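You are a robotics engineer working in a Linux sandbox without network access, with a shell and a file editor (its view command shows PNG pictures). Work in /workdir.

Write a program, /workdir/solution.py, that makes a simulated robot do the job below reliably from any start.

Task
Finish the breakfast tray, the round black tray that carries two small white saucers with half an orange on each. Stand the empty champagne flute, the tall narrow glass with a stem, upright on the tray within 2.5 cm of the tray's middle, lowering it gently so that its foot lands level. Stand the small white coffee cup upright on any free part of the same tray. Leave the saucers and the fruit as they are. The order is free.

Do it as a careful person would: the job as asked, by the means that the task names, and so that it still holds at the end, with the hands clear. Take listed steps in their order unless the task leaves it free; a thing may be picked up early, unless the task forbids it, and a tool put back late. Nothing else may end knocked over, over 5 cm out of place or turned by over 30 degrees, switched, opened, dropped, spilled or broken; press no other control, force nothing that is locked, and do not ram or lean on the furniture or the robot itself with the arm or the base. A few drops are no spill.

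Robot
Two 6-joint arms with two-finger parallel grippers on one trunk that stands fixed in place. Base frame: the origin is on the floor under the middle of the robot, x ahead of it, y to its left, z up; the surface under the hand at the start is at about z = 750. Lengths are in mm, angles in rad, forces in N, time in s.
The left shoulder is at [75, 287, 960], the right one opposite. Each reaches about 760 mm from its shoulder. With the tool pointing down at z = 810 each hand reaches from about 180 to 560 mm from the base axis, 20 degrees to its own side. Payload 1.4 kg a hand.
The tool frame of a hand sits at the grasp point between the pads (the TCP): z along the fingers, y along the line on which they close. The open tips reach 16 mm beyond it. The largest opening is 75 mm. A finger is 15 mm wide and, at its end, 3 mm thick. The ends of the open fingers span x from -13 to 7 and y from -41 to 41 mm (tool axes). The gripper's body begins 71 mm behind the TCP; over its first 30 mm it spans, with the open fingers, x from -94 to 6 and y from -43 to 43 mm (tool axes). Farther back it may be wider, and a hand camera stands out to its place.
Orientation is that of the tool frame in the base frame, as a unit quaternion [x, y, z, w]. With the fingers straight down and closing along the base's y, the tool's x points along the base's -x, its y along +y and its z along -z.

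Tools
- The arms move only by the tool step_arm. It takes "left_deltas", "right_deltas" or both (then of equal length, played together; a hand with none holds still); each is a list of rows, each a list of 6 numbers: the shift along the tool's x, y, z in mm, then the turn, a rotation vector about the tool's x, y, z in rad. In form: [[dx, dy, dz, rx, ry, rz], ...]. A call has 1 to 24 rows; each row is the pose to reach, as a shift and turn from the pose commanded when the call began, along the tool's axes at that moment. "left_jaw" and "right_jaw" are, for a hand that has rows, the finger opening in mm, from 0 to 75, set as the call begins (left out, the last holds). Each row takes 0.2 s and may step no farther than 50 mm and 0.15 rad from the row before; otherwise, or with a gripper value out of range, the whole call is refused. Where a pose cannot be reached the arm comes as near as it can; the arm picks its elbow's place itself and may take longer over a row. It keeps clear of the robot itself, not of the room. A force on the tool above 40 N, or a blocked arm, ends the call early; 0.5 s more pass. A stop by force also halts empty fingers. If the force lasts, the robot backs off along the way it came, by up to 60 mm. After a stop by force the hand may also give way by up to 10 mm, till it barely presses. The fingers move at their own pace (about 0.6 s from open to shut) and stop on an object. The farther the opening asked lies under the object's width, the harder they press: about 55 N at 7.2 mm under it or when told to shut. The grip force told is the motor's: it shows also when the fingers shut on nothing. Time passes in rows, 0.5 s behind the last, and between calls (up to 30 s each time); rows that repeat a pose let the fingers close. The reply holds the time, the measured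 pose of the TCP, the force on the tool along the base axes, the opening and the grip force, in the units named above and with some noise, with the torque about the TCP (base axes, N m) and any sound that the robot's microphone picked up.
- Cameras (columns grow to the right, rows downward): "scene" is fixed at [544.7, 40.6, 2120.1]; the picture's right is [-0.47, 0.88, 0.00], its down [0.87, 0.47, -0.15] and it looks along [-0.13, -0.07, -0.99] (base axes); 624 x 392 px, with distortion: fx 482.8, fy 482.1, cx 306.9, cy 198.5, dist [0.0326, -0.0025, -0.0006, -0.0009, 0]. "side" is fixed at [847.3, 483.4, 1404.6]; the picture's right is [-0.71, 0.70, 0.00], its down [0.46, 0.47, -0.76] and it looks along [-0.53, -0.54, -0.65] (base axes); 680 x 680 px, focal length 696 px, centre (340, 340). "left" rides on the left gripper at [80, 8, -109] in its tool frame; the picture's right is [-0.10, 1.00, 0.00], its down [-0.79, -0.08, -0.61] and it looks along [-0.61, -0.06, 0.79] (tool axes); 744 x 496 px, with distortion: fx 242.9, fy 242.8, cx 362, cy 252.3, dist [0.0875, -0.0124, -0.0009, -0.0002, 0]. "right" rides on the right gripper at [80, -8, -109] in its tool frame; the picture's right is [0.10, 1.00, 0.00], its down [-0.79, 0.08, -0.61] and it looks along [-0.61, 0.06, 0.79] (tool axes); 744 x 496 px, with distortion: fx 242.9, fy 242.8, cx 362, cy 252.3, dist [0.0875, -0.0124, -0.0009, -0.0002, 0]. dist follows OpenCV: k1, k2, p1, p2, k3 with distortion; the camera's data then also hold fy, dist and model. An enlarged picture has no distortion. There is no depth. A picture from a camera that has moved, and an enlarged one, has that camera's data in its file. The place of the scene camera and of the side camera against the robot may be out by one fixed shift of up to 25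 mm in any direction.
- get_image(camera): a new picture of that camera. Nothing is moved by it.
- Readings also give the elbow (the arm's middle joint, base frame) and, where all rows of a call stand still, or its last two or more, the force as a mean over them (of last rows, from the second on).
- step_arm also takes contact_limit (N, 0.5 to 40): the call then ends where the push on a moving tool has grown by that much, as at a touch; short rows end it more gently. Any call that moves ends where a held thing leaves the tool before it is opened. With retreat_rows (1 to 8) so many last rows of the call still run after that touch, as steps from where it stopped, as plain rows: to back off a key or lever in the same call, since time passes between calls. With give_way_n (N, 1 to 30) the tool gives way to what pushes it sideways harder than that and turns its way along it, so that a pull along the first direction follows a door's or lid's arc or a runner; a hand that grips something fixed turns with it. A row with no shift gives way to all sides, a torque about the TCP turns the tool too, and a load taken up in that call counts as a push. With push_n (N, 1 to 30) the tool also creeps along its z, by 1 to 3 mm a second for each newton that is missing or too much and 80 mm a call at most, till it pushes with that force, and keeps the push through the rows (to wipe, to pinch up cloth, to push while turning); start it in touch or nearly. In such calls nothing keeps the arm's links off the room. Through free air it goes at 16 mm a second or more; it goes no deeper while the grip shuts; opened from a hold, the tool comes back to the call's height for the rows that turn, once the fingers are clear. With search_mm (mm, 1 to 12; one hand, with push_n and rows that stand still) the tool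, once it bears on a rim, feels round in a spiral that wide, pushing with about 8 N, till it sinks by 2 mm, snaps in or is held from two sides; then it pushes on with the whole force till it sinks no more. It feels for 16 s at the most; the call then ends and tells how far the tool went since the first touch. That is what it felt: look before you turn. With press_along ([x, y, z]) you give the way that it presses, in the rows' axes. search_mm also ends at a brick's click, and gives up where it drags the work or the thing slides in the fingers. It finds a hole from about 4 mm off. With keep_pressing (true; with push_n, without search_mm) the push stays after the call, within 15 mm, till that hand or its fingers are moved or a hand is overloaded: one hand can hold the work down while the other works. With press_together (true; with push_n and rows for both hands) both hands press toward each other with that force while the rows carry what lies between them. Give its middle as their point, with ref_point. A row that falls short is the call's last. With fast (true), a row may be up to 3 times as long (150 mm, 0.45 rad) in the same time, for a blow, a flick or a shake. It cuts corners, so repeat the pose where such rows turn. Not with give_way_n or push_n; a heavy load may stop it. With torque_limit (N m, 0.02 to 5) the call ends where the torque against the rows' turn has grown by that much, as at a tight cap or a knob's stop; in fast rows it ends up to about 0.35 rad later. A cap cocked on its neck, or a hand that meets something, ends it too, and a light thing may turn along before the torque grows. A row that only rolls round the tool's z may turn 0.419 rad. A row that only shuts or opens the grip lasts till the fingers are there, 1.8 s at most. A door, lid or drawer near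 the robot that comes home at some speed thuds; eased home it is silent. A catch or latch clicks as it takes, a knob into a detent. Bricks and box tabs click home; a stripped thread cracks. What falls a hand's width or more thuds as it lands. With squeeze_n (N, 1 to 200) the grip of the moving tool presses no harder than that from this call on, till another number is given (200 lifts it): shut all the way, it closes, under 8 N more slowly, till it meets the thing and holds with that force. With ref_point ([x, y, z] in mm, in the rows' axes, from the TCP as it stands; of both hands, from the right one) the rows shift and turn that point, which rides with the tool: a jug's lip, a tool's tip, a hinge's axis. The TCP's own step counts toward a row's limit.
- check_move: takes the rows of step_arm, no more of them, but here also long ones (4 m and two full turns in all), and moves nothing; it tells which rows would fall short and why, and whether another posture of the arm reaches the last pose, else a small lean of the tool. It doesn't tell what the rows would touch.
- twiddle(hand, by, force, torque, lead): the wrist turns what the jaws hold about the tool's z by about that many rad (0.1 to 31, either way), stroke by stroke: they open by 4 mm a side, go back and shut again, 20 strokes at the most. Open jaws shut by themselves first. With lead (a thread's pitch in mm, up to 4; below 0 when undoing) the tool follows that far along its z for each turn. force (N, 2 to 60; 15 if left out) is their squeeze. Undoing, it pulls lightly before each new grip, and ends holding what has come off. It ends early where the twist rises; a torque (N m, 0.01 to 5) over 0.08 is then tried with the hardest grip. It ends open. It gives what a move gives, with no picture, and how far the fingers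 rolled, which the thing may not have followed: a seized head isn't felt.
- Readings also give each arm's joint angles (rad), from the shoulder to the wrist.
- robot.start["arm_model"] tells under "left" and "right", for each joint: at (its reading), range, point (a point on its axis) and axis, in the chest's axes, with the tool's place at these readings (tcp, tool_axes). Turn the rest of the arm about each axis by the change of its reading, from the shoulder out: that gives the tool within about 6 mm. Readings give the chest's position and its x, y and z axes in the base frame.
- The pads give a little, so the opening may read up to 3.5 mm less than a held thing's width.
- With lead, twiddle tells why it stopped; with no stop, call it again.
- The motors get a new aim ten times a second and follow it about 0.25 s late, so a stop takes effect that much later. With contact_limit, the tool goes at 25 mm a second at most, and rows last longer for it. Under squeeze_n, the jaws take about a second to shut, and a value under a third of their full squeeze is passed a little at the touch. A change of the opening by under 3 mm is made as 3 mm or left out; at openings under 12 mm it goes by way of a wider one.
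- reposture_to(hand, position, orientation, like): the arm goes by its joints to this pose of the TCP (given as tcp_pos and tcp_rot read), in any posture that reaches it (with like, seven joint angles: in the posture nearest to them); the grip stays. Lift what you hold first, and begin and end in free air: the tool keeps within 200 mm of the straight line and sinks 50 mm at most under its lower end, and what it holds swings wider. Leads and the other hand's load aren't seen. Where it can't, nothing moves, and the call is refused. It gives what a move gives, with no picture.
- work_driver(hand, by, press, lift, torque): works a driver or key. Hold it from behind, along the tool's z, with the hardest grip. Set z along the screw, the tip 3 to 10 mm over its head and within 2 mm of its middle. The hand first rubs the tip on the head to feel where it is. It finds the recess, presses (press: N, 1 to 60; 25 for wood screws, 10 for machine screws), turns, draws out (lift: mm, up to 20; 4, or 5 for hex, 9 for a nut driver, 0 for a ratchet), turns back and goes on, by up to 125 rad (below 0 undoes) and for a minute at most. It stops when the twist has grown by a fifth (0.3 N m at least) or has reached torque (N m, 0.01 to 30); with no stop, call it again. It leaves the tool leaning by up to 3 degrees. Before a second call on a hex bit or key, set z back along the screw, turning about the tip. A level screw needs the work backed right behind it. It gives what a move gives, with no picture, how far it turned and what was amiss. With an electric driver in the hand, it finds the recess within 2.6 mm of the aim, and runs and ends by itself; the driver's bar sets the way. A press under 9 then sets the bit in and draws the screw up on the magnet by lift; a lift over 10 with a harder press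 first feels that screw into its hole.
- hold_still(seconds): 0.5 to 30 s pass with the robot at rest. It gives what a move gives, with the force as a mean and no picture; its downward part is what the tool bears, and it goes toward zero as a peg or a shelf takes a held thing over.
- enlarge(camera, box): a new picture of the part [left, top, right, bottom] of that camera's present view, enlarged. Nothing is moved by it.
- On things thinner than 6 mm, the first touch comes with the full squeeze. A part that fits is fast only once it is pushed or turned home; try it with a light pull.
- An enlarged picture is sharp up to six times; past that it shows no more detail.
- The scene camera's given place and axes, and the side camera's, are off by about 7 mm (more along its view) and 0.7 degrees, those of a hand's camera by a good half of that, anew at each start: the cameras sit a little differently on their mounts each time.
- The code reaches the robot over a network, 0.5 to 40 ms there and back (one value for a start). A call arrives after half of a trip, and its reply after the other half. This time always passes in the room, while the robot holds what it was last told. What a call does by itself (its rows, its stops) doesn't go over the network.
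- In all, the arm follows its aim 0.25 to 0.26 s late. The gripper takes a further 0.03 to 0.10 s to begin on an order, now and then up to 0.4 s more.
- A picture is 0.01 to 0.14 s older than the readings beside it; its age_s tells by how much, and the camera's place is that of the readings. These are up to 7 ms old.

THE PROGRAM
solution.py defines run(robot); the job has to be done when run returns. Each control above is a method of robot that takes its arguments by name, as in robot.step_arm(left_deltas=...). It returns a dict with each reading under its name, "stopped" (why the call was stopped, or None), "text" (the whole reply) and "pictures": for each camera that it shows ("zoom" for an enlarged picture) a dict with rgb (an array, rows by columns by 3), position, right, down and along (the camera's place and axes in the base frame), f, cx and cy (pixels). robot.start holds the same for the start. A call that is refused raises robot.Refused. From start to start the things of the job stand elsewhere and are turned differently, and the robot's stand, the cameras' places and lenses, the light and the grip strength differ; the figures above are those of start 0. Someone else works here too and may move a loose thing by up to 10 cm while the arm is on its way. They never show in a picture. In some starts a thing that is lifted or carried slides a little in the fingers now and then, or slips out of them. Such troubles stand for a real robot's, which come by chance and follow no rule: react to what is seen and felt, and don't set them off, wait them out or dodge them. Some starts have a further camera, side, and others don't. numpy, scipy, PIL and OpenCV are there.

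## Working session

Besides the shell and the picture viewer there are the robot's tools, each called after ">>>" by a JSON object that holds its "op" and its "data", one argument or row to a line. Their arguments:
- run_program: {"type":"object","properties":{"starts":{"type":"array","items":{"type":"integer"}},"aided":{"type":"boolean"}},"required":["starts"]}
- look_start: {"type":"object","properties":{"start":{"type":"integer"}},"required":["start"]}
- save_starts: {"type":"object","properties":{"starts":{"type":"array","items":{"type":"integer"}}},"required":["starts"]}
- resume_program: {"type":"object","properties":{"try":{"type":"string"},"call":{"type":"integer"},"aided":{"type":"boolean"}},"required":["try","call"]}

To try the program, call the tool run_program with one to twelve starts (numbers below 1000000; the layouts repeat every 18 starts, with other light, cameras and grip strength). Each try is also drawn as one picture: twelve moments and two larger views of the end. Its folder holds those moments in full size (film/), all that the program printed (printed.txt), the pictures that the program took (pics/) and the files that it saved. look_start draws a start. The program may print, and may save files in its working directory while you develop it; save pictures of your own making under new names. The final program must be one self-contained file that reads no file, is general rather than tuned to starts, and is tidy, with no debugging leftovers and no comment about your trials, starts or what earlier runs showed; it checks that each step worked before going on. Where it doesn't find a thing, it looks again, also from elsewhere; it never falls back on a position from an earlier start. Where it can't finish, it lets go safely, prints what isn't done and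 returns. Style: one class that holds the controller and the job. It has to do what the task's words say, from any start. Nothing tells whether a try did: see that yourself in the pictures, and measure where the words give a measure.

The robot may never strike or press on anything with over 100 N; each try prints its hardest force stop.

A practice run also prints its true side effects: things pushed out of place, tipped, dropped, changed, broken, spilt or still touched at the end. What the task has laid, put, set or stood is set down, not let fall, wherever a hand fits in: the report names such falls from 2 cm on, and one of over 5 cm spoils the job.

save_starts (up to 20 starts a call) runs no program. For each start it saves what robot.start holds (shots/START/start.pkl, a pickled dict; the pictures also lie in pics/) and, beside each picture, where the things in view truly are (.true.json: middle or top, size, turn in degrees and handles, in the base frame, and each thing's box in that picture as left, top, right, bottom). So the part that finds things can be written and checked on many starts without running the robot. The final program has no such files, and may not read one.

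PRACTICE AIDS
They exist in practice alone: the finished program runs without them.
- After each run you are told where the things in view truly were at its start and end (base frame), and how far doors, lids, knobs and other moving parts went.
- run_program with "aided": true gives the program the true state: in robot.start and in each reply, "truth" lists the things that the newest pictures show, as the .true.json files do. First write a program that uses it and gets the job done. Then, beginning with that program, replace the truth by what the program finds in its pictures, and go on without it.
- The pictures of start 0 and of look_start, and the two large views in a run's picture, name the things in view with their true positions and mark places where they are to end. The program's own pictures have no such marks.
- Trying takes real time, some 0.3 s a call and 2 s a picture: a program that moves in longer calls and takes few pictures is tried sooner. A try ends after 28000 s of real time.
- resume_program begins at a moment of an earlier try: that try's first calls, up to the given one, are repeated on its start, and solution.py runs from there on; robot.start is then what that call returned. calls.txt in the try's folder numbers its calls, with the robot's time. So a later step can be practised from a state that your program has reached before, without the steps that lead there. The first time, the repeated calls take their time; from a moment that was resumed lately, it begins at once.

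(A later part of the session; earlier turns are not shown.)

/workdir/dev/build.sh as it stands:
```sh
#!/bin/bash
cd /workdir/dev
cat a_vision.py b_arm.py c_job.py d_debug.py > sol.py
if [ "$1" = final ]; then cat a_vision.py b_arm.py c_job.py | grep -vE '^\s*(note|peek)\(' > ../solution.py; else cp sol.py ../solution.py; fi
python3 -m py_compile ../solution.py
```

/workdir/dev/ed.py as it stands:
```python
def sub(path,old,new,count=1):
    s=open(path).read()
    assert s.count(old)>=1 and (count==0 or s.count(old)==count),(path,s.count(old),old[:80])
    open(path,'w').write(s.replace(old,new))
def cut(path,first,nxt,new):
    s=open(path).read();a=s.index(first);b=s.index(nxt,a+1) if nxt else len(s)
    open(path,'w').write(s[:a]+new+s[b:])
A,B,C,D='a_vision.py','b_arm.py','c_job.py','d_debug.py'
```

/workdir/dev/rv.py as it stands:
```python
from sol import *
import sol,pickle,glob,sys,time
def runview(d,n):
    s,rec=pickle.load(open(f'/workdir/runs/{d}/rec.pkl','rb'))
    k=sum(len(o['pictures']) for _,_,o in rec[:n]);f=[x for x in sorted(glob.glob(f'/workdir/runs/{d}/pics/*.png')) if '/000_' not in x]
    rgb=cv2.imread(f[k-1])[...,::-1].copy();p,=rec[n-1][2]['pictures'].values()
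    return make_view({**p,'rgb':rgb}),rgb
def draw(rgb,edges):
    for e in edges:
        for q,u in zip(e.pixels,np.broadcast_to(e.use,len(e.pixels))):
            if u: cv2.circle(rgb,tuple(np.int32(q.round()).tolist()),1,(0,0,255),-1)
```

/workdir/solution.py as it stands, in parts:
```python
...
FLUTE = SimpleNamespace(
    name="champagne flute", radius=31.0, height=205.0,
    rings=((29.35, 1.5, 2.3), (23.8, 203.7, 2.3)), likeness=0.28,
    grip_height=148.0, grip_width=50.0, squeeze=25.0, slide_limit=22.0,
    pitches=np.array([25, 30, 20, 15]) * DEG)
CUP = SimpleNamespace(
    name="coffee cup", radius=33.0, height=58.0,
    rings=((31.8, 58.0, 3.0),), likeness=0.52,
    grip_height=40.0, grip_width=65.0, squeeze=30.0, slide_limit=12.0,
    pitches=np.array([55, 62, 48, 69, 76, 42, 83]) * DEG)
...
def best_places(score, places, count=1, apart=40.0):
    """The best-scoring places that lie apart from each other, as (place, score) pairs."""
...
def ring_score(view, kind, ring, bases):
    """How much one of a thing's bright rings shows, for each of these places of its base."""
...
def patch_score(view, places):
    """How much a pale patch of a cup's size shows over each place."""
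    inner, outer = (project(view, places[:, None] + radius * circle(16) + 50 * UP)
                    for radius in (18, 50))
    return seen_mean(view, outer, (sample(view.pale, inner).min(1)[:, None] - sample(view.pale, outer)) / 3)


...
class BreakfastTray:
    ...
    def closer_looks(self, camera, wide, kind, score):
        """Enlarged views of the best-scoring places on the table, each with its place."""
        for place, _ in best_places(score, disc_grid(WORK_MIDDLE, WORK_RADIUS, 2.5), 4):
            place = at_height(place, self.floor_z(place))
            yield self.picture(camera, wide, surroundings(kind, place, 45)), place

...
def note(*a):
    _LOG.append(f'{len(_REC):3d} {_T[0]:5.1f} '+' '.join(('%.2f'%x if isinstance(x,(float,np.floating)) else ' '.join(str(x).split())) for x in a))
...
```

```bash
cd /workdir/dev; sed -n 1,420p c_job.py
```

```text
# ---------------------------------------------------------------- controller and job

class BreakfastTray:
    """Drives the two hands and does the job. A step that fails raises RuntimeError."""

    def __init__(self, robot):
        self.robot = robot
        self.reading = robot.start
        self.hands = [self.make_hand("right", -1), self.make_hand("left", 1)]
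        self.camera_shift = {name: np.zeros(3) for name in ("scene", "side")
                             if name in robot.start["pictures"]}
        self.tray = None
        self.things = {}
        self.failed_picks = []
        self.flute_lowered = False

    def make_hand(self, name, side):
        hand = SimpleNamespace(
            name=name, side=side,
            arm=make_arm(self.reading["arm_model"][name], self.reading["chest position"]),
            error=np.zeros(len(ERROR_SPREAD)), cov=spread(*ERROR_SPREAD), looked_from=None,
            mount=np.zeros(3), finger_pictures=[], load=None)
        hand.aim = self.read_pose(hand)
        return hand

    def other(self, hand):
        return self.hands[hand is self.hands[0]]

    # ------------------------------------------------------------ moving

    def read_pose(self, hand):
        return (np.array(self.reading[hand.name + "_tcp_pos"]),
                Rotation.from_quat(self.reading[hand.name + "_tcp_rot"]).as_matrix())

    def opening(self, hand):
        return self.reading[hand.name + "_width"]

    def present_basis(self, hand):
        angles = np.array(self.reading[hand.name + "_joint angles"])[hand.arm.moving]
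        return error_basis(hand.arm, angles[None])[0]

    def true_pose(self, hand):
        position, axes = self.read_pose(hand)
        error = self.present_basis(hand) @ hand.error
        return position + error[:3], turn(error[3:]) @ axes

    def as_read(self, hand, positions, axes):
        """The readings at which the hand truly has this pose, or rows of poses."""
        angles, _ = solve_arm(hand.arm, positions.reshape(-1, 3) - hand.error[9:12],
                              axes.reshape(-1, 3, 3))
        error = (error_basis(hand.arm, angles) @ hand.error).reshape(*positions.shape[:-1], 6)
        return positions - error[..., :3], turn(-error[..., 3:]) @ axes

    def rows(self, hand, positions, axes):
        position, frame = hand.aim
        return np.c_[(positions - position) @ frame, turn_vector(frame.T @ axes)].tolist()

    def play(self, hand, positions, axes, jaw=None, **options):
        """Command these poses, one a row."""
        if jaw is not None:
            options[hand.name + "_jaw"] = jaw
        for first in range(0, len(positions), 24):
            part = positions[first:first + 24], axes[first:first + 24]
            options[hand.name + "_deltas"] = self.rows(hand, *part)
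            self.reading = self.robot.step_arm(**options)
            hand.aim = part[0][-1], part[1][-1]
            stopped = self.reading["stopped"]
            if stopped or "out of reach" in self.reading["text"]:
                hand.aim = self.read_pose(hand)
                if stopped or np.linalg.norm(hand.aim[0] - part[0][-1]) > 15:
                    raise RuntimeError(stopped or f"the {hand.name} hand falls short")

    def glide(self, hand, aim, speed, **options):
        positions, axes = soft_way(hand.aim, aim, speed)
        self.play(hand, positions[1:], axes[1:], **options)

    def move(self, hand, pose, speed=140, **options):
        self.glide(hand, self.as_read(hand, *pose), speed, **options)

    def nudge(self, hand, shift, swing=np.zeros(3), speed=40, **options):
        self.glide(hand, (hand.aim[0] + shift, turn(swing) @ hand.aim[1]), speed, **options)

    def rest(self, hand):
        """Let the arm come to a standstill, so that its pictures agree with its readings."""
        self.nudge(hand, np.zeros(3))

    def settle(self, hand, pose, across=1.0):
        """Work off the joints' friction till the hand is at the pose, most of all across the fingers."""
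        for _ in range(6):
            position, axes = self.true_pose(hand)
            miss, swing = pose[0] - position, turn_vector(pose[1] @ axes.T)
            if (abs(miss @ axes[:, 1]) < across and np.linalg.norm(miss) < 3.5
                    and np.linalg.norm(swing) < 0.9 * DEG):
                return
            self.nudge(hand, 0.8 * miss, 0.6 * swing)

    def set_jaw(self, hand, jaw, **options):
        self.play(hand, *between(hand.aim, hand.aim, np.ones(8)), jaw=jaw, **options)

    def can_follow(self, hand, poses, margin=0):
        """Whether the arm reaches these poses in turn, also when margin nearer to the robot's body."""
        positions, axes = self.as_read(hand, *map(np.array, zip(*poses)))
        rows = self.rows(hand, positions - [margin, 0, margin], axes)
        try:
            return "short" not in self.robot.check_move(**{hand.name + "_deltas": rows})["text"]
        except self.robot.Refused:
            return False

    def high_pose(self, hand, yaw, reach=330):
        """A pose above all the things, from which the hand's camera looks ahead and down."""
        return at_height(hand.arm.shoulder + reach * heading(yaw), TRAVEL_Z), tool_axes(yaw, 70 * DEG)

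    def rise(self, hand):
        position, axes = self.true_pose(hand)
        clear, over = departure(hand.arm, position, axes)
        if position[2] < TRAVEL_Z - 50:
            self.nudge(hand, clear[0] - position)
        if position[2] < TRAVEL_Z - 12:
            self.move(hand, over, 100)

    def park(self, hand, yaw=40 * DEG):
        """Take the hand up and out to its own side, out of the fixed camera's way."""
        pose = self.high_pose(hand, hand.side * yaw)
        if np.linalg.norm(pose[0] - self.true_pose(hand)[0]) > 20:
            self.rise(hand)
            self.move(hand, pose)

    # ------------------------------------------------------------ looking

    def picture(self, camera, wide=None, around=None):
        """A new view: the whole picture, or the part of the view wide that holds the points around."""
        if wide is None:
            return make_view(self.robot.get_image(camera=camera)["pictures"][camera])
        pixels, size = project(wide, around), np.array(wide.free.shape[::-1])
        low = np.clip(pixels.min(0), 0, size - 30)
        box = [int(value) for value in (*low, *np.clip(pixels.max(0), low + 30, size))]
        view = make_view(self.robot.enlarge(camera=camera, box=box)["pictures"]["zoom"])
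        return altered(view, eye=wide.eye, axes=wide.axes)

    def fixed_view(self, camera):
        view = self.picture(camera)
        return altered(view, eye=view.eye + self.camera_shift[camera])

    def hand_view(self, hand):
        """A new view from a hand, placed by its readings. Open fingers show the camera's mount."""
        view = self.picture(hand.name)
        position, axes = self.read_pose(hand)
        if self.opening(hand) > OPEN - 1 and len(hand.finger_pictures) < 6:
            hand.finger_pictures.append(view.light)
            fit = find_mount(altered(view, eye=(view.eye - position) @ axes, axes=view.axes @ axes,
                                     light=np.mean(hand.finger_pictures, axis=0)))
            note("mount", hand.name, fit.x, fit.support)
            if fit.support > 0.5:
                hand.mount = fit.x
        view.eye = view.eye + axes @ hand.mount
        mask_hand(view, position, axes, self.opening(hand))
        if hand.looked_from is not None:
            kept = np.ones(len(ERROR_SPREAD))
            kept[12:] = np.exp(-(np.linalg.norm(position - hand.looked_from) + 10) / 400)
            hand.cov = hand.cov * np.outer(kept, kept) + spread(*ERROR_SPREAD) * (1 - kept ** 2)
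            hand.looked_from = position
        return view

    def corrected(self, hand, view):
        return displaced(view, self.present_basis(hand) @ hand.error, self.read_pose(hand)[0])

    def learn_pose(self, hand, view, edges, reaches, doubts=(), first_turn=np.zeros(3)):
        """Fit the hand's true pose, and further unknowns with these doubts, to edges(view, unknowns).

        If the fit holds, the hand keeps what it has learnt and the unknowns are returned.
        """
        basis, pivot = self.present_basis(hand), self.read_pose(hand)[0]
        mean = np.r_[basis @ hand.error, np.zeros(len(doubts))]
        cov = spread(*np.ones(6), *doubts)
        cov[:6, :6] = basis @ hand.cov @ basis.T
        start = mean.copy()
        start[3:6] += first_turn
        fit = fit_edges(lambda x: edges(displaced(view, x, pivot), x[6:]), mean, cov, reaches, start)
        note("learn", hand.name, (fit.x - mean)[:3], (fit.x - mean)[3:6] / DEG, fit.x[6:], fit.seen, fit.support)
        if fit.support < 0.45 or fit.seen < 40:
            return None
        gain = hand.cov @ basis.T @ np.linalg.inv(cov[:6, :6])
        hand.error = hand.error + gain @ (fit.x - mean)[:6]
        hand.cov = hand.cov + gain @ (fit.cov - cov)[:6, :6] @ gain.T
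        hand.looked_from = pivot
        return fit.x[6:]

    def learn_from_tray(self, hand, view):
        """Correct the hand's pose by the tray in its view; tells whether the tray fitted."""
        def edges(moved, _):
            return tray_edges(moved, self.tray)

        if hand.looked_from is not None:
            return self.learn_pose(hand, view, edges, (10, 7, 5, 3, 2)) is not None
        rough = rough_turn(self.corrected(hand, view), self.tray, self.read_pose(hand)[0])
        return self.learn_pose(hand, view, edges, (14, 14, 10, 7, 5, 3, 2), (), rough) is not None

    def calibrate(self, hand):
        """Let the hand look at the tray, to learn how far its readings are off."""
        yaw = bearing(self.tray.centre - hand.arm.shoulder)
        distance = level_distance(self.tray.centre, hand.arm.shoulder)
        for short, swing in ((190, 0), (240, 12 * DEG), (150, -12 * DEG)):
            self.move(hand, self.high_pose(hand, yaw + swing, np.clip(distance - short, 280, 460)))
            self.rest(hand)
            if self.learn_from_tray(hand, self.hand_view(hand)):
                return
        raise RuntimeError(f"the {hand.name} hand does not see the tray")

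    def floor_z(self, place):
        on_tray = level_distance(place, self.tray.centre) < TRAY.bottom_radius
        return TABLE_Z + TRAY.floor * on_tray

    def lookouts(self):
        """Views of the table, each taken only when the one before was not enough."""
        for yaw in (40 * DEG, 70 * DEG):
            for hand in self.hands:
                self.park(hand, yaw)
            for camera in self.camera_shift:
                yield camera, self.fixed_view(camera)
        for hand in self.hands:
            if self.tray is not None:
                self.calibrate(hand)
            for yaw, reach in ((-30, 280), (0, 260), (-10, 420)):
                self.move(hand, self.high_pose(hand, hand.side * yaw * DEG, reach))
                self.rest(hand)
                view = self.hand_view(hand)
                if self.tray is not None:
                    self.learn_from_tray(hand, view)
                yield hand.name, self.corrected(hand, view)
            self.park(hand)

    def search_tray(self, camera, wide):
        """Look for the tray in a wide view. A fixed camera's place is then corrected so that it
        sees the tray at the table's height, and where the camera before it saw the tray."""
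        tray = find_tray(wide, WORK_MIDDLE, WORK_RADIUS, 20)
        if tray is not None:
            view = self.picture(camera, wide, tray.centre + (TRAY.radius + 25) * circle(16))
            tray = find_tray(view, tray.centre, 25, 20)
        self.tray = self.tray or tray
        if tray is not None and camera in self.camera_shift:
            note("tray", tray.centre, tray.rise, tray.saucers - tray.centre)
            shift = self.tray.centre - tray.centre - tray.rise * UP
            self.camera_shift[camera] += shift
            wide.eye = wide.eye + shift

    def failures_at(self, place):
        return [pick for pick in self.failed_picks if level_distance(pick.base, place) < 20]

    def closer_looks(self, camera, wide, kind, score):
        """Enlarged views of the best-scoring places on the table, each with its place."""
        for place, _ in best_places(score, disc_grid(WORK_MIDDLE, WORK_RADIUS, 2.5), 4):
            place = at_height(place, self.floor_z(place))
            yield self.picture(camera, wide, surroundings(kind, place, 45)), place

    def search(self, camera, wide, kind):
        """The thing, if it shows at one of its likeliest places in a wide view; else None."""
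        for view, place in self.closer_looks(camera, wide, kind, lambda p: thing_score(wide, kind, p)):
            if thing := find_thing(view, kind, place, 25):
                doubtful = kind is CUP and len(self.failures_at(thing.base)) in (2, 3)
                return (doubtful and find_tipped_cup(view, thing.base)) or thing
        if kind is CUP:
            for view, place in self.closer_looks(camera, wide, kind, lambda p: patch_score(wide, p)):
                if thing := find_tipped_cup(view, place):
                    return thing
        return None

    def survey(self):
        """Find the tray, the flute and the cup anew, and leave the hands out of the way."""
        self.tray, self.things = None, {}
        for camera, wide in self.lookouts():
            self.search_tray(camera, wide)
            for kind in (FLUTE, CUP):
                if self.tray is not None and kind.name not in self.things:
                    thing = self.search(camera, wide, kind)
                    if thing is not None:
                        self.things[kind.name] = thing
            if len(self.things) == 2:
                break
        if self.tray is None:
            raise RuntimeError("the tray is not found")
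        for hand in self.hands:
            self.park(hand)

    def check_unmoved(self, carried):
        """Make sure that neither the tray nor the other thing shows in a new place."""
        wide = self.fixed_view("scene")
        tray = find_tray(wide, self.tray.centre, 120)
        note("unmoved tray", tray and tray.centre - self.tray.centre)
        if tray is not None and level_distance(tray.centre, self.tray.centre) > 10:
            raise RuntimeError("the tray has moved")
        for thing in self.things.values():
            if thing.kind is carried or thing.kind is TIPPED_CUP:
                continue
            (place, _), = best_places(lambda p: thing_score(wide, thing.kind, p),
                                      disc_grid(thing.base, 130, 2.5))
            if level_distance(place, thing.base) > 15:
                view = self.picture("scene", wide, surroundings(thing.kind, place, 45))
                if find_thing(view, thing.kind, place, 8) is not None:
                    raise RuntimeError(f"the {thing.kind.name} has moved")

    def is_done(self, kind):
        thing = self.things.get(kind.name)
        if thing is None or thing.kind is TIPPED_CUP:
            return False
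        distance = level_distance(thing.base, self.tray.centre)
        if kind is FLUTE:
            return distance < 18 and self.flute_lowered
        leaves_room = side_gaps(self.tray.centre, thing_posts(thing)).min() > FLUTE.radius + 10
        return (distance < TRAY.bottom_radius - 30 and (leaves_room or self.is_done(FLUTE))
                and level_distance(self.tray.saucers, thing.base).min() > SAUCER.radius + 25)

    # ------------------------------------------------------------ planning

    def obstacles(self, things):
        posts = [post(self.tray.centre, 8, TRAY.rim, ring=TRAY.radius - 8)]
        for saucer in self.tray.saucers:
            posts += [post(saucer, SAUCER.radius, SAUCER.rim),
                      post(saucer, SAUCER.fruit_radius, SAUCER.fruit_top)]
        if FLUTE.name not in self.things:  # it may stand there unseen
            posts.append(post(self.tray.centre, FLUTE.radius, FLUTE.height))
        return posts + [each for thing in things for each in thing_posts(thing)]

    def free_spot(self, kind, near, posts):
        """The nearest place where a thing can stand clear of the obstacles."""
        spots = disc_grid(near, 150, 3)
        spots = spots[side_gaps(spots, posts).min(0) > kind.radius]
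        spot = spots[np.argmin(level_distance(spots, near))]
        return at_height(spot, self.floor_z(spot))

    def spots(self, thing, posts):
        """Where the thing may be stood, and the cost of each spot."""
        middle = self.tray.centre + TRAY.floor * UP
        if thing.kind is TIPPED_CUP:
            return self.free_spot(thing.kind, thing.base, posts)[None], np.zeros(1)
        spots = middle[None] if thing.kind is FLUTE else middle + 102 * circle(36)
        costs = crowding(side_gaps(spots, posts) - thing.kind.radius).sum(0)
        return spots[np.isfinite(costs)], costs[np.isfinite(costs)]

    def stances(self, hand, kind, bases, posts):
        """The hand's ways to reach a thing at any of these bases, with the cost of each."""
        index, swing, rank = (grid.ravel() for grid in np.meshgrid(
            np.arange(len(bases)), np.arange(-120, 121, 10) * DEG, np.arange(len(kind.pitches))))
        yaw, pitch = bearing(bases[index] - hand.arm.shoulder) + swing, kind.pitches[rank]
        cost = (swing / (45 * DEG)) ** 2 + 0.1 * rank
        for positions, axes in approach(hand.arm, kind, bases[index], yaw, pitch)[::-1]:
            left = np.flatnonzero(np.isfinite(cost))
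            if len(left):
                _, reached = solve_arm(hand.arm, *self.as_read(hand, positions[left], axes[left]))
                gaps = hand_gaps(positions[left], axes[left], posts)
                cost[left] += np.where(reached, crowding(gaps).sum(0), np.inf)
        return [SimpleNamespace(index=index[k], base=bases[index[k]], yaw=yaw[k], pitch=pitch[k],
                                cost=cost[k], room=None) for k in np.flatnonzero(np.isfinite(cost))]

    def pick_cost(self, hand, thing, pick, posts):
        """What speaks against a stance for picking up: a blocked view, a failure, the cup's handle."""
        _, before, _ = approach(hand.arm, thing.kind, pick.base, pick.yaw, pick.pitch)
        cost = 10 * sum(abs(failed.yaw - pick.yaw) < 15 * DEG for failed in self.failures_at(pick.base))
        askew = np.arccos(abs(np.cos(thing.yaw - pick.yaw))) / DEG
        if thing.kind is TIPPED_CUP:
            return cost + crowding(45 - 3 * askew)
        if thing.kind is CUP:
            cost += crowding(65 - 1.5 * askew)
        return cost + 100 * hidden_share(before, thing, posts) ** 2

    def place_cost(self, thing, pick, place):
        """What speaks against a stance for setting down, after this one for picking up."""
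        if thing.kind is TIPPED_CUP:
            lean = thing.lean - (pick.pitch - place.pitch) * np.cos(thing.yaw - pick.yaw)
            return crowding(45 - 1.3 * abs(lean) / DEG) + 3 * abs(place.yaw - pick.yaw)
        if place.pitch != pick.pitch:
            return np.inf
        if thing.kind is FLUTE:
            return 0.0
        handle = place.base + HANDLE.reach * heading(thing.yaw + place.yaw - pick.yaw)
        distance = level_distance(handle, self.tray.centre)
        return crowding(min(distance - FLUTE.radius, TRAY.radius + 10 - distance))

    def plans(self, hand, thing, others):
        """The hand's ways to bring a thing to its spot, unchecked between their poses."""
        kind, posts = thing.kind, self.obstacles(others)
        crosses = hand.side * (thing.base - self.tray.centre)[1] < -60
        if crosses and kind is FLUTE:
            return  # the other hand would have no room to watch
        spots, spot_costs = self.spots(thing, posts)
        places = self.stances(hand, kind, spots, posts)
        for pick in self.stances(hand, kind, thing.base[None], posts):
            pick.cost += self.pick_cost(hand, thing, pick, posts) + 3 * crosses
            for place in places if np.isfinite(pick.cost) else ():
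                cost = pick.cost + place.cost + spot_costs[place.index] + self.place_cost(thing, pick, place)
                if np.isfinite(cost):
                    result = altered(thing, base=place.base, yaw=thing.yaw + place.yaw - pick.yaw)
                    yield SimpleNamespace(hand=hand, kind=kind, pick=pick, place=place, posts=posts,
                                          result=result, cost=cost)

    def has_room(self, plan, stance, margin):
        """Whether the robot's own body leaves this margin to the hand in a stance."""
        if stance.room is None:
            poses = approach(plan.hand.arm, plan.kind, stance.base, stance.yaw, stance.pitch)
            stance.room = 0
            for room in BODY_MARGINS[::-1]:
                if not self.can_follow(plan.hand, poses, room):
                    break
                stance.room = room
        return stance.room >= margin

    def with_route(self, plan):
        """The plan with the best free way to carry the thing, or None."""
        arm, kind, pick, place = plan.hand.arm, plan.kind, plan.pick, plan.place
        first, last = (approach(arm, kind, s.base, s.yaw, s.pitch) for s in (pick, place))
        for stops, cost in islice(carry_ways(kind, pick.base, place.base, plan.posts), 40):
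            gone = np.cumsum(np.r_[0, level_distance(stops[1:], stops[:-1]) + 1])
            yaws = pick.yaw + (place.yaw - pick.yaw) * gone / gone[-1]
            pitches = pick.pitch + (place.pitch - pick.pitch) * gone / gone[-1]
            route = [*first, *zip(stops + kind.grip_height * UP, tool_axes(yaws, pitches)),
                     last[2], *departure(arm, *last[2])]
            if (all(hand_gaps(*between(a, b, np.linspace(0, 1, 8)), plan.posts).min() > 6
                    for a, b in zip(route, route[1:])) and self.can_follow(plan.hand, route)
                    and self.can_follow(plan.hand, route[2:-2], -10)):
```

```bash
cd /workdir/dev; sed -n 420,740p c_job.py; cat e_blind.py; cat t15.py
```

```text
                    and self.can_follow(plan.hand, route[2:-2], -10)):
                return altered(plan, stops=stops, yaws=yaws, route=route, cost=plan.cost + cost)
        return None

    def plan(self, thing, others):
        """A cheap way to bring a thing to the tray whose whole route is free, or None."""
        plans = sorted((plan for hand in self.hands for plan in self.plans(hand, thing, others)),
                       key=lambda plan: plan.cost)
        for margin in BODY_MARGINS:
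            roomy = (plan for plan in plans if self.has_room(plan, plan.pick, margin)
                     and self.has_room(plan, plan.place, margin))
            for plan in islice(roomy, 0, 40, 8):
                routed = self.with_route(plan)
                if routed is not None:
                    return routed
        return None

    def next_plan(self):
        """The first step of the order that leaves the hands the most room, or None."""
        choices = []
        for thing in self.things.values():
            if self.is_done(thing.kind):
                continue
            others = [other for other in self.things.values() if other is not thing]
            first = self.plan(thing, others)
            if first is not None:
                later = [self.plan(other, [first.result]) for other in others
                         if not self.is_done(other.kind)]
                choices.append((first.cost + sum(100 if p is None else p.cost for p in later), first))
                note("order", thing.kind.name, first.cost, choices[-1][0])
        return min(choices, key=lambda choice: choice[0])[1] if choices else None

    # ------------------------------------------------------------ picking up

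    def sight(self, hand, thing):
        """Measure from the hand where the thing is; gives how far that is from its last place."""
        self.rest(hand)
        view, kind, guess = self.hand_view(hand), thing.kind, thing
        self.learn_from_tray(hand, view)
        reaches, score = (12, 8, 6, 4), 1.0
        if kind is not TIPPED_CUP:
            seen = self.corrected(hand, view)
            (base, score), = best_places(lambda p: ring_score(seen, kind, kind.rings[0], p),
                                         disc_grid(thing.base, 20, 1))
            note("sight", kind.name, base - thing.base, score)
            guess, reaches = altered(thing, base=base), (4, 3, 2)
        change = None
        if score > 0.25:
            change = self.learn_pose(hand, view, lambda v, x: thing_edges(v, shifted(guess, x)),
                                     reaches, (4, 4, 5 * DEG))
        if change is None:
            raise RuntimeError(f"the {kind.name} is not where it was seen")
        last, found = thing.base, shifted(guess, change)
        thing.base, thing.yaw = found.base, found.yaw
        return level_distance(last, thing.base)

    def pick_up(self, plan):
        hand, kind, thing = plan.hand, plan.kind, self.things[plan.kind.name]

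        def way():
            return approach(hand.arm, kind, thing.base, plan.pick.yaw, plan.pick.pitch)

        self.move(hand, way()[0], jaw=OPEN)
        self.sight(hand, thing)
        self.move(hand, way()[1], 100)
        self.sight(hand, thing)
        for _ in range(5):
            self.settle(hand, way()[1])
            if self.sight(hand, thing) < 2:
                break
        else:
            raise RuntimeError(f"the {kind.name} does not stand still")
        self.check_unmoved(kind)
        _, before, grip = way()
        self.settle(hand, before)
        for share in (0.5, 0.75, 1.0):
            pose = before[0] + share * (grip[0] - before[0]), grip[1]
            self.nudge(hand, pose[0] - self.true_pose(hand)[0])
            self.settle(hand, pose)
            miss = (pose[0] - self.true_pose(hand)[0]) @ grip[1]
            note("miss", miss)
            if abs(miss[1]) > 4 or np.linalg.norm(miss) > 10:
                raise RuntimeError(f"the fingers do not get around the {kind.name}")
        self.set_jaw(hand, 0, squeeze_n=kind.squeeze)
        self.take_load(plan, thing.base, plan.pick.yaw)

    def take_load(self, plan, base, yaw):
        """Check and remember that the hand holds a thing whose base is now here."""
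        position, axes = self.true_pose(plan.hand)
        plan.hand.load = SimpleNamespace(
            kind=plan.kind, posts=plan.posts, slip=np.zeros(5), frame=axes.T @ turn(yaw * UP),
            held_at=(base + plan.kind.grip_height * UP - position) @ axes)
        self.check_grip(plan.hand)

    def check_grip(self, hand):
        kind = hand.load.kind
        if abs(self.opening(hand) - kind.grip_width + 1) > 6:
            raise RuntimeError(f"the {kind.name} is not well held")

    # ------------------------------------------------------------ carrying

    def load_poser(self, hand):
        """A function that gives the load's base and axes for a slip in the fingers.

        A slip is a shift ahead, across and up, and a roll and a pitch about the grip.
        """
        load, (position, axes) = hand.load, self.true_pose(hand)

        def pose(slip):
            frame = axes @ load.frame
            tilt = frame @ turn([*slip[3:], 0])
            return (position + axes @ load.held_at + frame @ slip[:3]
                    - load.kind.grip_height * tilt[:, 2], tilt)

        return pose

    def load_pose(self, hand):
        return self.load_poser(hand)(hand.load.slip)

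    def level_pose(self, hand, base, yaw):
        """The hand's pose that holds its load upright, with the base here."""
        (position, axes), (load_base, load_axes) = self.true_pose(hand), self.load_pose(hand)
        swing = turn(yaw * UP) @ load_axes.T
        return base + swing @ (position - load_base), swing @ axes

    def post_watcher(self, plan):
        """Bring the other hand to look at the tray from across the carrier's way; gives its view."""
        watcher = self.other(plan.hand)
        for swing, distance in ((95, 195), (80, 195), (65, 195), (65, 250), (50, 170)):
            yaw = bearing(self.tray.centre - plan.hand.arm.shoulder) - watcher.side * swing * DEG
            pose = at_height(self.tray.centre - distance * heading(yaw), TRAVEL_Z), tool_axes(yaw, 52 * DEG)
            if self.can_follow(watcher, [pose]):
                self.move(watcher, pose)
                self.rest(watcher)
                view = self.hand_view(watcher)
                if self.learn_from_tray(watcher, view) and self.can_follow(plan.hand, plan.route[:-2]):
                    return self.corrected(watcher, view)
        raise RuntimeError("the other hand cannot watch the tray")

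    def fit_flute(self, hand, wide):
        """Fit the flute's slip to its foot, as the other hand sees it."""
        watcher, pose = self.other(hand), self.load_poser(hand)
        base, frame = pose(np.zeros(5))
        view = self.picture(watcher.name, wide, base + 60 * np.vstack([np.eye(3), -np.eye(3)]) - 15 * UP)
        mask_hand(view, *self.true_pose(watcher), self.opening(watcher))
        shifts = np.mgrid[-35:36, 0:1, -60:9].reshape(3, -1).T
        (place, score), = best_places(lambda p: ring_score(view, FLUTE, FLUTE.rings[0], p),
                                      base + shifts @ frame.T)
        ahead, _, up = (place - base) @ frame
        note("foot", ahead, up, score)
        return fit_edges(lambda x: ring_edges(view, FLUTE.rings[0], *pose(x)), np.zeros(5),
                         spread(3, 2, 15, 1 * DEG, 4 * DEG),
                         np.array([4, 3, 2, 2]) * max(1, 0.8 * pixels_per_mm(view, base)),
                         [0, 0, up, 0, -ahead / FLUTE.grip_height])

    def fit_cup(self, hand):
        """Fit the cup's slip to its outline, as the hand itself sees it."""
        view = self.hand_view(hand)
        mask(self.corrected(hand, view), surroundings(CUP, self.load_pose(hand)[0], 14))
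        self.learn_from_tray(hand, view)
        view, pose = self.corrected(hand, view), self.load_poser(hand)
        view.free[:] = 1
        fits = [fit_edges(lambda x: cup_edges(view, *pose(x)), np.zeros(5),
                          spread(4, 1.5, 15, 2 * DEG, 6 * DEG), (9, 6, 4, 3), [0, 0, -slide, 0, 0])
                for slide in (0, 8, 16, 24)]
        note("cupfits", [(round(f.x[2], 1).item(), round(f.support, 2).item()) for f in fits], keep(view, *pose(np.zeros(5))))
        return max(fits, key=lambda fit: fit.support)

    def check_load(self, plan):
        """Measure how the load sits in the fingers. Over flat ground, a poor hold is given up."""
        hand, kind = plan.hand, plan.kind
        fit = self.fit_flute(hand, plan.lookout) if kind is FLUTE else self.fit_cup(hand)
        seen = fit.support > 0.35
        if seen:
            hand.load.slip = fit.x
        note("slip", fit.x[:3], fit.x[3:] / DEG, fit.support)
        peek(self, "carry", hand, plan.result)
        if side_gaps(self.load_pose(hand)[0], plan.posts).min() > kind.radius:
            self.check_grip(hand)
            if not seen or hand.load.slip[2] < -kind.slide_limit:
                raise RuntimeError(f"the {kind.name} has slid in the fingers")

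    def hold_at(self, plan, base, yaw, speed):
        """Take the load to this place, and lift it again there if it has come down."""
        hand = plan.hand
        way = soft_way(self.read_pose(hand), self.as_read(hand, *self.level_pose(hand, base, yaw)), speed)
        self.play(hand, *leading_poses(hand.arm, hand.aim, *way))
        for _ in range(4):
            self.check_load(plan)
            if self.load_pose(hand)[0][2] > base[2] - 6:
                return
            (position, axes), pose = self.true_pose(hand), self.level_pose(hand, base, yaw)
            self.nudge(hand, pose[0] - position, turn_vector(pose[1] @ axes.T))
        raise RuntimeError(f"the {plan.kind.name} does not stay up")

    # ------------------------------------------------------------ setting down

    def lower(self, hand):
        """Lower the load slowly till the hand stops following: then the ground bears it.

        Friction also holds the hand for a while, so a halt counts only once the hand has come
        down to the ground, or lags farther behind its command than friction lets it.
        """
        def height():
            base, _ = self.load_pose(hand)
            return base[2] - self.floor_z(base)

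        first = height()
        self.nudge(hand, -UP * max(first - 9, 5), speed=12)
        heights = [height()]
        while heights[-1] > -15:
            self.nudge(hand, -2.5 * UP, speed=6)
            heights.append(height())
            peek(self, "lowering", hand, hand.load)
            halted = len(heights) > 3 and heights[-4] - heights[-1] < 2
            lag = self.read_pose(hand)[0][2] - hand.aim[0][2]
            if halted and (lag > 9 or heights[-1] < min(first - 4, 4)):
                note("lower", np.array(heights), lag, self.reading[hand.name + "_wrist_force"])
                return
        raise RuntimeError(f"the {hand.load.kind.name} does not come to rest")

    def let_go(self, hand):
        hand.load = None
        for _ in range(3):
            if self.opening(hand) > OPEN - 3:
                return
            self.set_jaw(hand, OPEN)
        raise RuntimeError(f"the {hand.name} hand does not open")

    def stand_up(self, plan):
        """Lift a tipped cup and turn it so far that it will settle on its base."""
        for pose in plan.route[3], plan.route[-4]:
            self.move(plan.hand, pose, 30)
            self.settle(plan.hand, pose, 3)
        self.take_load(plan, pose[0] - (CUP.grip_height + 4) * UP, plan.place.yaw)

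    def carry(self, plan):
        """Lift the load, take it to its spot and hold it level just over that."""
        hand, kind = plan.hand, plan.kind
        plan.stops[0, :2] = self.things[kind.name].base[:2]
        self.hold_at(plan, plan.stops[0], plan.yaws[0], 40)
        for stop, yaw in zip(plan.stops[1:], plan.yaws[1:]):
            self.hold_at(plan, stop, yaw, 80)
        for height in (26, 18) if kind is FLUTE else (24,):
            self.settle(hand, self.level_pose(hand, plan.place.base + height * UP, plan.place.yaw), 2)
            self.check_load(plan)

    def bring(self, plan):
        hand, kind = plan.hand, plan.kind
        note("plan", hand.name, kind.name, plan.pick.pitch / DEG, plan.pick.yaw / DEG, plan.place.yaw / DEG, plan.pick.room, "z", plan.stops[0, 2] - 750, plan.place.pitch / DEG, (plan.stops - self.tray.centre)[:, :2].round().astype(int).tolist())
        if kind is FLUTE:
            plan.lookout = self.post_watcher(plan)
            self.flute_lowered = False
        self.failed_picks.append(plan.pick)  # till it has worked
        self.pick_up(plan)
        self.failed_picks.pop()
        if kind is TIPPED_CUP:
            self.stand_up(plan)
        else:
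            self.carry(plan)
        self.lower(hand)
        peek(self, "down", hand, plan.result)
        self.let_go(hand)
        self.flute_lowered |= kind is FLUTE
        self.park(self.other(hand))
        self.rise(hand)

    def free_hands(self):
        """Stand down what is still held on the nearest free ground, let go and withdraw."""
        for hand in self.hands:
            if hand.load is not None and self.opening(hand) > hand.load.kind.grip_width - 15:
                base, axes = self.load_pose(hand)
                spot = self.free_spot(hand.load.kind, base, hand.load.posts)
                spot[2] = max(base[2], spot[2] + 4)
                with suppress(RuntimeError):
                    self.settle(hand, self.level_pose(hand, spot, bearing(axes[:, 0])), 3)
                with suppress(RuntimeError):
                    self.lower(hand)
                    peek(self, "trouble", hand, hand.load)
            self.let_go(hand)
        for hand in sorted(self.hands, key=lambda hand: -hand.aim[0][2]):
            self.park(hand)

    # ------------------------------------------------------------ the job

    def do_next(self):
        """Take on one of the things that are left; tells whether there was a way to."""
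        for hand in self.hands:
            if hand.looked_from is None:
                self.calibrate(hand)
                self.park(hand)
        plan = self.next_plan()
        if plan is not None:
            self.bring(plan)
        return plan is not None

    def run(self):
        """Work in rounds. Each begins with free hands and a new look, which also checks the last."""
        idle_rounds = 0
        for rounds_left in range(ROUNDS, 0, -1):
            try:
                self.things = {}
                self.free_hands()
                self.survey()
                if (self.is_done(FLUTE) and self.is_done(CUP)) or idle_rounds > 1 or rounds_left <= 3:
                    break
                idle_rounds = 0 if self.do_next() else idle_rounds + 1
            except (RuntimeError, self.robot.Refused) as trouble:
                print(f"Setback: {trouble}.")
        for kind in (FLUTE, CUP):
            print(f"Done: the {kind.name} stands in its place on the tray." if self.is_done(kind)
                  else f"Not done: the {kind.name} does not stand in its place on the tray.")


def run(robot):
    BreakfastTray(robot).run()


# ======== practice hook: blind some cameras
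_search=BreakfastTray.search;_st=BreakfastTray.search_tray
def _s(self,camera,wide,kind):
    r=None if camera=='scene' else _search(self,camera,wide,kind)
    if camera!='scene': note('SEARCH',camera,kind.name,r and (r.base-self.tray.centre,r.yaw/DEG))
    return r
BreakfastTray.search=_s
from rv import *
R=[]
for d in sorted(glob.glob('/workdir/runs/01[0-7]*')):
    d=d.split('/')[-1];seen=set()
    L=[l.replace('[',' ').replace(']',' ').replace('(',' ').replace(')',' ').replace(',',' ').split() for l in open(f'/workdir/runs/{d}/log.txt')];tr={};drop=0
    s,rec=pickle.load(open(f'/workdir/runs/{d}/rec.pkl','rb'))
    for w in L:
        if len(w)<3:continue
        if w[2]=='truth':tr[w[4]]=np.array(w[5:9],float)
        if w[2]=='tray':drop+=float(w[6]);off=np.array(w[3:6],float)-tr['tray'][:3]
        if w[2]=='find':
            n=int(w[0]);p=np.array(w[5:8],float);cam=rec[n-1][1]['camera'];key=(w[4],cam,*(p//10))
            if key in seen:continue
            seen.add(key);v,rgb=runview(d,n);v.eye=v.eye-drop*UP*(cam=='scene');kind=CUP if w[4]=='cup' else FLUTE
            lab='other' if level_distance(p-off,tr[w[4]][:3])>40 else 'up' if tr[w[4]][3]<10 else 'tipped'
            lo=ring_score(v,kind,kind.rings[0],p[None])[0];hi=ring_score(v,kind,kind.rings[-1],disc_grid(p,8,1)).max()
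            R.append((w[4],cam,lab,float(w[8]),lo,hi,patch_score(v,p[None]+17*UP)[0],d,n))
pickle.dump(R,open('/tmp/R.pkl','wb'))
for key in sorted({r[:3] for r in R}):
    X=np.array([r[3:7] for r in R if r[:3]==key]);print(key,len(X),'min',(X.min(0)*100).round(),'max',(X.max(0)*100).round())
print(sorted([(r[3],round(r[4],2).item(),round(r[5],2).item(),r[7],r[8]) for r in R if r[:3]==('flute','scene','up')])[:6])
print(sorted([(r[3],round(r[6],2).item(),r[1],r[7],r[8]) for r in R if r[0]=='cup' and r[2]!='up'])[-8:])
```

```bash
cd /workdir/dev; cat > /tmp/e.py <<'EOF'
from ed import *
sub(C,'''        if kind is CUP:
            for view, place in self.closer_looks(camera, wide, kind, lambda p: patch_score(wide, p)):''','''        if kind is CUP and camera == "scene":  # only from above does a tipped cup's outline tell it
            for view, place in self.closer_looks(camera, wide, kind, lambda p: patch_score(wide, p)):''')
sub(C,'''        (place, score), = best_places(lambda p: ring_score(view, FLUTE, FLUTE.rings[0], p),
                                      base + shifts @ frame.T)
        ahead, _, up = (place - base) @ frame
        note("foot", ahead, up, score)
''','''        (place, _), = best_places(lambda p: ring_score(view, FLUTE, FLUTE.rings[0], p),
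                                  base + shifts @ frame.T)
        ahead, _, up = (place - base) @ frame
        note("foot", ahead, up)
''')
EOF
python3 - < /tmp/e.py; ./build.sh; tail -5 ../solution.py; ls /workdir/runs | tail -12; df -h /workdir | tail -1; du -sh /workdir/runs
```

```text
    try: BreakfastTray(_Rec(robot)).run()
    except Exception as e: note(_tb.format_exc());print('CRASH',repr(e),_tb.extract_tb(e.__traceback__)[-1])
    finally:
        note('cpu',_tm.process_time()-t)
        open('log.txt','w').write('\n'.join(_LOG)+'\n');_pk.dump((_slim(robot.start),_REC),open('rec.pkl','wb'));_pk.dump(_KEEP,open('keep.pkl','wb'))
016_start56
016_start62
016_start67
016_start71
017_start55
017_start56
017_start61
017_start65
018_start57
018_start64
019_start60
019_start66
/dev/vda        252G  4.8G   77G   6% /
3.1G	/workdir/runs
```

>>> {"op": "run_program", "data": {
  "starts": [100,101,102,103,104,105,106,107,108,109,110,111]
}}

```text
start 100: the program ran to its end; ended at 182 s after 195 calls; force stops 0; side effects: none; picture: runs/020_start100/film.png
truly, at the start (base frame, mm): champagne flute middle [593.0, -133.0, 852.0], turned -48.0 degrees; round tray middle [530.0, 100.0, 762.0], turned 180.0 degrees; coffee cup middle [378.0, -202.0, 779.0], turned 47.0 degrees; orange half middle [530.0, -5.0, 774.0], turned 180.0 degrees; saucer middle [530.0, -5.0, 756.0], turned 180.0 degrees; orange half middle [530.0, 205.0, 774.0], turned 180.0 degrees; saucer middle [530.0, 205.0, 756.0], turned 180.0 degrees
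truly, at the end (base frame, mm): champagne flute middle [534.0, 104.0, 856.0], turned -25.0 degrees; round tray middle [530.0, 100.0, 762.0], turned 180.0 degrees; coffee cup middle [439.0, 112.0, 783.0], turned 47.0 degrees; orange half middle [530.0, 205.0, 774.0], turned 180.0 degrees
Setback: the coffee cup is not where it was seen.
Done: the champagne flute stands in its place on the tray.
Done: the coffee cup stands in its place on the tray.

start 101: the program ran to its end; ended at 354 s after 364 calls; force stops 0; side effects: none; picture: runs/020_start101/film.png
truly, at the start (base frame, mm): champagne flute middle [683.0, -214.0, 852.0], turned -126.0 degrees; round tray middle [580.0, 50.0, 762.0], turned 180.0 degrees; coffee cup middle [349.0, -181.0, 779.0], turned -103.0 degrees; orange half middle [580.0, 155.0, 774.0], turned 180.0 degrees; saucer middle [580.0, 155.0, 756.0], turned 180.0 degrees; orange half middle [580.0, -55.0, 774.0], turned 180.0 degrees; saucer middle [580.0, -55.0, 756.0], turned 180.0 degrees
truly, at the end (base frame, mm): champagne flute middle [586.0, 52.0, 856.0], turned -110.0 degrees; round tray middle [580.0, 50.0, 762.0], turned 180.0 degrees; coffee cup middle [476.0, 49.0, 783.0], turned -134.0 degrees
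Setback: stopped in row 4 (right hand): the held thing left the tool; the commanded pose is now the measured one.
Setback: the coffee cup has slid in the fingers.
Setback: the champagne flute has slid in the fingers.
Setback: the champagne flute has slid in the fingers.
Done: the champagne flute stands in its place on the tray.
Done: the coffee cup stands in its place on the tray.

start 102: the program ran to its end; ended at 230 s after 320 calls; force stops 0; side effects: none; picture: runs/020_start102/film.png
truly, at the start (base frame, mm): champagne flute middle [600.0, -123.0, 852.0], turned 178.0 degrees; round tray middle [580.0, 150.0, 762.0], turned 180.0 degrees; coffee cup middle [450.0, -140.0, 779.0], turned -164.0 degrees; orange half middle [580.0, 45.0, 774.0], turned 180.0 degrees; orange half middle [580.0, 255.0, 774.0], turned 180.0 degrees; saucer middle [580.0, 45.0, 756.0], turned 180.0 degrees; saucer middle [580.0, 255.0, 756.0], turned 180.0 degrees
truly, at the end (base frame, mm): champagne flute middle [585.0, 151.0, 856.0], turned -179.0 degrees; round tray middle [580.0, 150.0, 762.0], turned 180.0 degrees; coffee cup middle [465.0, 124.0, 783.0], turned -153.0 degrees
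Setback: the champagne flute has slid in the fingers.
Setback: the right hand falls short.
Done: the champagne flute stands in its place on the tray.
Done: the coffee cup stands in its place on the tray.

start 103: the program ran to its end; ended at 179 s after 199 calls; force stops 0; side effects: none; picture: runs/020_start103/film.png
truly, at the start (base frame, mm): champagne flute middle [602.0, -168.0, 852.0], turned 100.0 degrees; round tray middle [530.0, 100.0, 762.0], turned 180.0 degrees; coffee cup middle [434.0, -179.0, 779.0], turned 178.0 degrees; orange half middle [530.0, -5.0, 774.0], turned 180.0 degrees; saucer middle [530.0, -5.0, 756.0], turned 180.0 degrees; orange half middle [530.0, 205.0, 774.0], turned 180.0 degrees; saucer middle [530.0, 205.0, 756.0], turned 180.0 degrees
truly, at the end (base frame, mm): champagne flute middle [537.0, 105.0, 856.0], turned 126.0 degrees; round tray middle [530.0, 100.0, 762.0], turned 180.0 degrees; coffee cup middle [426.0, 104.0, 783.0], turned -133.0 degrees
Setback: the coffee cup is not where it was seen.
Done: the champagne flute stands in its place on the tray.
Done: the coffee cup stands in its place on the tray.

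start 104: the program ran to its end; ended at 153 s after 157 calls; force stops 0; side effects: none; picture: runs/020_start104/film.png
truly, at the start (base frame, mm): champagne flute middle [492.0, -225.0, 852.0], turned 135.0 degrees; round tray middle [580.0, 50.0, 762.0], turned 180.0 degrees; coffee cup middle [375.0, -242.0, 779.0], turned 129.0 degrees; orange half middle [580.0, 155.0, 774.0], turned 180.0 degrees; saucer middle [580.0, 155.0, 756.0], turned 180.0 degrees; orange half middle [580.0, -55.0, 774.0], turned 180.0 degrees; saucer middle [580.0, -55.0, 756.0], turned 180.0 degrees
truly, at the end (base frame, mm): champagne flute middle [588.0, 49.0, 856.0], turned -177.0 degrees; round tray middle [580.0, 50.0, 762.0], turned 180.0 degrees; coffee cup middle [470.0, 38.0, 783.0], turned -179.0 degrees
Done: the champagne flute stands in its place on the tray.
Done: the coffee cup stands in its place on the tray.

start 105: the program ran to its end; ended at 179 s after 193 calls; force stops 0; side effects: none; picture: runs/020_start105/film.png
truly, at the start (base frame, mm): champagne flute middle [497.0, -132.0, 852.0], turned 122.0 degrees; round tray middle [480.0, 100.0, 762.0], turned 180.0 degrees; coffee cup middle [302.0, -198.0, 779.0], turned -115.0 degrees; orange half middle [480.0, -5.0, 774.0], turned 180.0 degrees; saucer middle [480.0, -5.0, 756.0], turned 180.0 degrees; orange half middle [480.0, 205.0, 774.0], turned 180.0 degrees; saucer middle [480.0, 205.0, 756.0], turned 180.0 degrees
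truly, at the end (base frame, mm): champagne flute middle [484.0, 101.0, 856.0], turned 147.0 degrees; round tray middle [480.0, 100.0, 762.0], turned 180.0 degrees; coffee cup middle [375.0, 97.0, 783.0], turned -129.0 degrees; orange half middle [480.0, 205.0, 774.0], turned 180.0 degrees
Setback: the coffee cup is not where it was seen.
Done: the champagne flute stands in its place on the tray.
Done: the coffee cup stands in its place on the tray.

start 106: the program ran to its end; ended at 176 s after 225 calls; force stops 0; side effects: none; picture: runs/020_start106/film.png
truly, at the start (base frame, mm): champagne flute middle [506.0, -260.0, 852.0], turned 154.0 degrees; round tray middle [530.0, 50.0, 762.0], turned 180.0 degrees; coffee cup middle [303.0, -232.0, 779.0], turned 23.0 degrees; orange half middle [530.0, 155.0, 774.0], turned 180.0 degrees; orange half middle [530.0, -55.0, 774.0], turned 180.0 degrees; saucer middle [530.0, 155.0, 756.0], turned 180.0 degrees; saucer middle [530.0, -55.0, 756.0], turned 180.0 degrees
truly, at the end (base frame, mm): champagne flute middle [538.0, 52.0, 856.0], turned -176.0 degrees; round tray middle [530.0, 50.0, 762.0], turned 180.0 degrees; coffee cup middle [442.0, 65.0, 783.0], turned 49.0 degrees
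Setback: the coffee cup is not where it was seen.
Done: the champagne flute stands in its place on the tray.
Done: the coffee cup stands in its place on the tray.

start 107: the program ran to its end; ended at 152 s after 406 calls; force stops 0; side effects: none; picture: runs/020_start107/film.png
truly, at the start (base frame, mm): champagne flute middle [517.0, -238.0, 852.0], turned 1.0 degrees; round tray middle [480.0, 50.0, 762.0], turned 180.0 degrees; coffee cup middle [245.0, -255.0, 779.0], turned 165.0 degrees; orange half middle [480.0, 155.0, 774.0], turned 180.0 degrees; saucer middle [480.0, 155.0, 756.0], turned 180.0 degrees; orange half middle [480.0, -55.0, 774.0], turned 180.0 degrees; saucer middle [480.0, -55.0, 756.0], turned 180.0 degrees
truly, at the end (base frame, mm): champagne flute middle [490.0, 52.0, 856.0], turned 33.0 degrees; round tray middle [480.0, 50.0, 762.0], turned 180.0 degrees; coffee cup middle [371.0, 46.0, 783.0], turned -137.0 degrees
Done: the champagne flute stands in its place on the tray.
Done: the coffee cup stands in its place on the tray.

start 108: the program ran to its end; ended at 177 s after 205 calls; force stops 0; side effects: none; picture: runs/020_start108/film.png
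truly, at the start (base frame, mm): champagne flute middle [421.0, -202.0, 852.0], turned -179.0 degrees; round tray middle [480.0, 50.0, 762.0], turned 180.0 degrees; coffee cup middle [282.0, -207.0, 779.0], turned -138.0 degrees; orange half middle [480.0, -55.0, 774.0], turned 180.0 degrees; orange half middle [480.0, 155.0, 774.0], turned 180.0 degrees; saucer middle [480.0, -55.0, 756.0], turned 180.0 degrees; saucer middle [480.0, 155.0, 756.0], turned 180.0 degrees
truly, at the end (base frame, mm): champagne flute middle [488.0, 51.0, 856.0], turned -164.0 degrees; round tray middle [480.0, 50.0, 762.0], turned 180.0 degrees; coffee cup middle [376.0, 42.0, 783.0], turned 162.0 degrees
Setback: the coffee cup is not where it was seen.
Done: the champagne flute stands in its place on the tray.
Done: the coffee cup stands in its place on the tray.

start 109: the program ran to its end; ended at 162 s after 162 calls; force stops 0; side effects: none; picture: runs/020_start109/film.png
truly, at the start (base frame, mm): champagne flute middle [444.0, -128.0, 852.0], turned -136.0 degrees; round tray middle [480.0, 150.0, 762.0], turned 180.0 degrees; coffee cup middle [336.0, -140.0, 779.0], turned -95.0 degrees; orange half middle [480.0, 45.0, 774.0], turned 180.0 degrees; saucer middle [480.0, 45.0, 756.0], turned 180.0 degrees; orange half middle [480.0, 255.0, 774.0], turned 180.0 degrees; saucer middle [480.0, 255.0, 756.0], turned 180.0 degrees
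truly, at the end (base frame, mm): champagne flute middle [481.0, 151.0, 856.0], turned -125.0 degrees; round tray middle [480.0, 150.0, 762.0], turned 180.0 degrees; coffee cup middle [377.0, 150.0, 783.0], turned -135.0 degrees; orange half middle [480.0, 255.0, 774.0], turned 180.0 degrees; saucer middle [480.0, 255.0, 756.0], turned 180.0 degrees
Done: the champagne flute stands in its place on the tray.
Done: the coffee cup stands in its place on the tray.

start 110: the program ran to its end; ended at 159 s after 170 calls; force stops 0; side effects: none; picture: runs/020_start110/film.png
truly, at the start (base frame, mm): champagne flute middle [589.0, -154.0, 852.0], turned 140.0 degrees; round tray middle [530.0, 100.0, 762.0], turned 180.0 degrees; coffee cup middle [339.0, -198.0, 779.0], turned 153.0 degrees; orange half middle [530.0, 205.0, 774.0], turned 180.0 degrees; saucer middle [530.0, 205.0, 756.0], turned 180.0 degrees; orange half middle [530.0, -5.0, 774.0], turned 180.0 degrees; saucer middle [530.0, -5.0, 756.0], turned 180.0 degrees
truly, at the end (base frame, mm): champagne flute middle [537.0, 104.0, 856.0], turned 165.0 degrees; round tray middle [530.0, 100.0, 762.0], turned 180.0 degrees; coffee cup middle [426.0, 104.0, 783.0], turned -147.0 degrees; orange half middle [530.0, 205.0, 774.0], turned 180.0 degrees
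Done: the champagne flute stands in its place on the tray.
Done: the coffee cup stands in its place on the tray.

start 111: the program ran to its end; ended at 165 s after 328 calls; force stops 0; side effects: none; picture: runs/020_start111/film.png
truly, at the start (base frame, mm): champagne flute middle [449.0, -163.0, 852.0], turned -155.0 degrees; round tray middle [480.0, 100.0, 762.0], turned 180.0 degrees; coffee cup middle [255.0, -172.0, 779.0], turned -41.0 degrees; orange half middle [480.0, 205.0, 774.0], turned 180.0 degrees; orange half middle [480.0, -5.0, 774.0], turned 180.0 degrees; saucer middle [480.0, 205.0, 756.0], turned 180.0 degrees; saucer middle [480.0, -5.0, 756.0], turned 180.0 degrees
truly, at the end (base frame, mm): champagne flute middle [485.0, 103.0, 856.0], turned -130.0 degrees; round tray middle [480.0, 100.0, 762.0], turned 180.0 degrees; coffee cup middle [371.0, 109.0, 783.0], turned 115.0 degrees; orange half middle [480.0, 205.0, 774.0], turned 180.0 degrees; saucer middle [480.0, 205.0, 756.0], turned 180.0 degrees
Done: the champagne flute stands in its place on the tray.
Done: the coffee cup stands in its place on the tray.
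```

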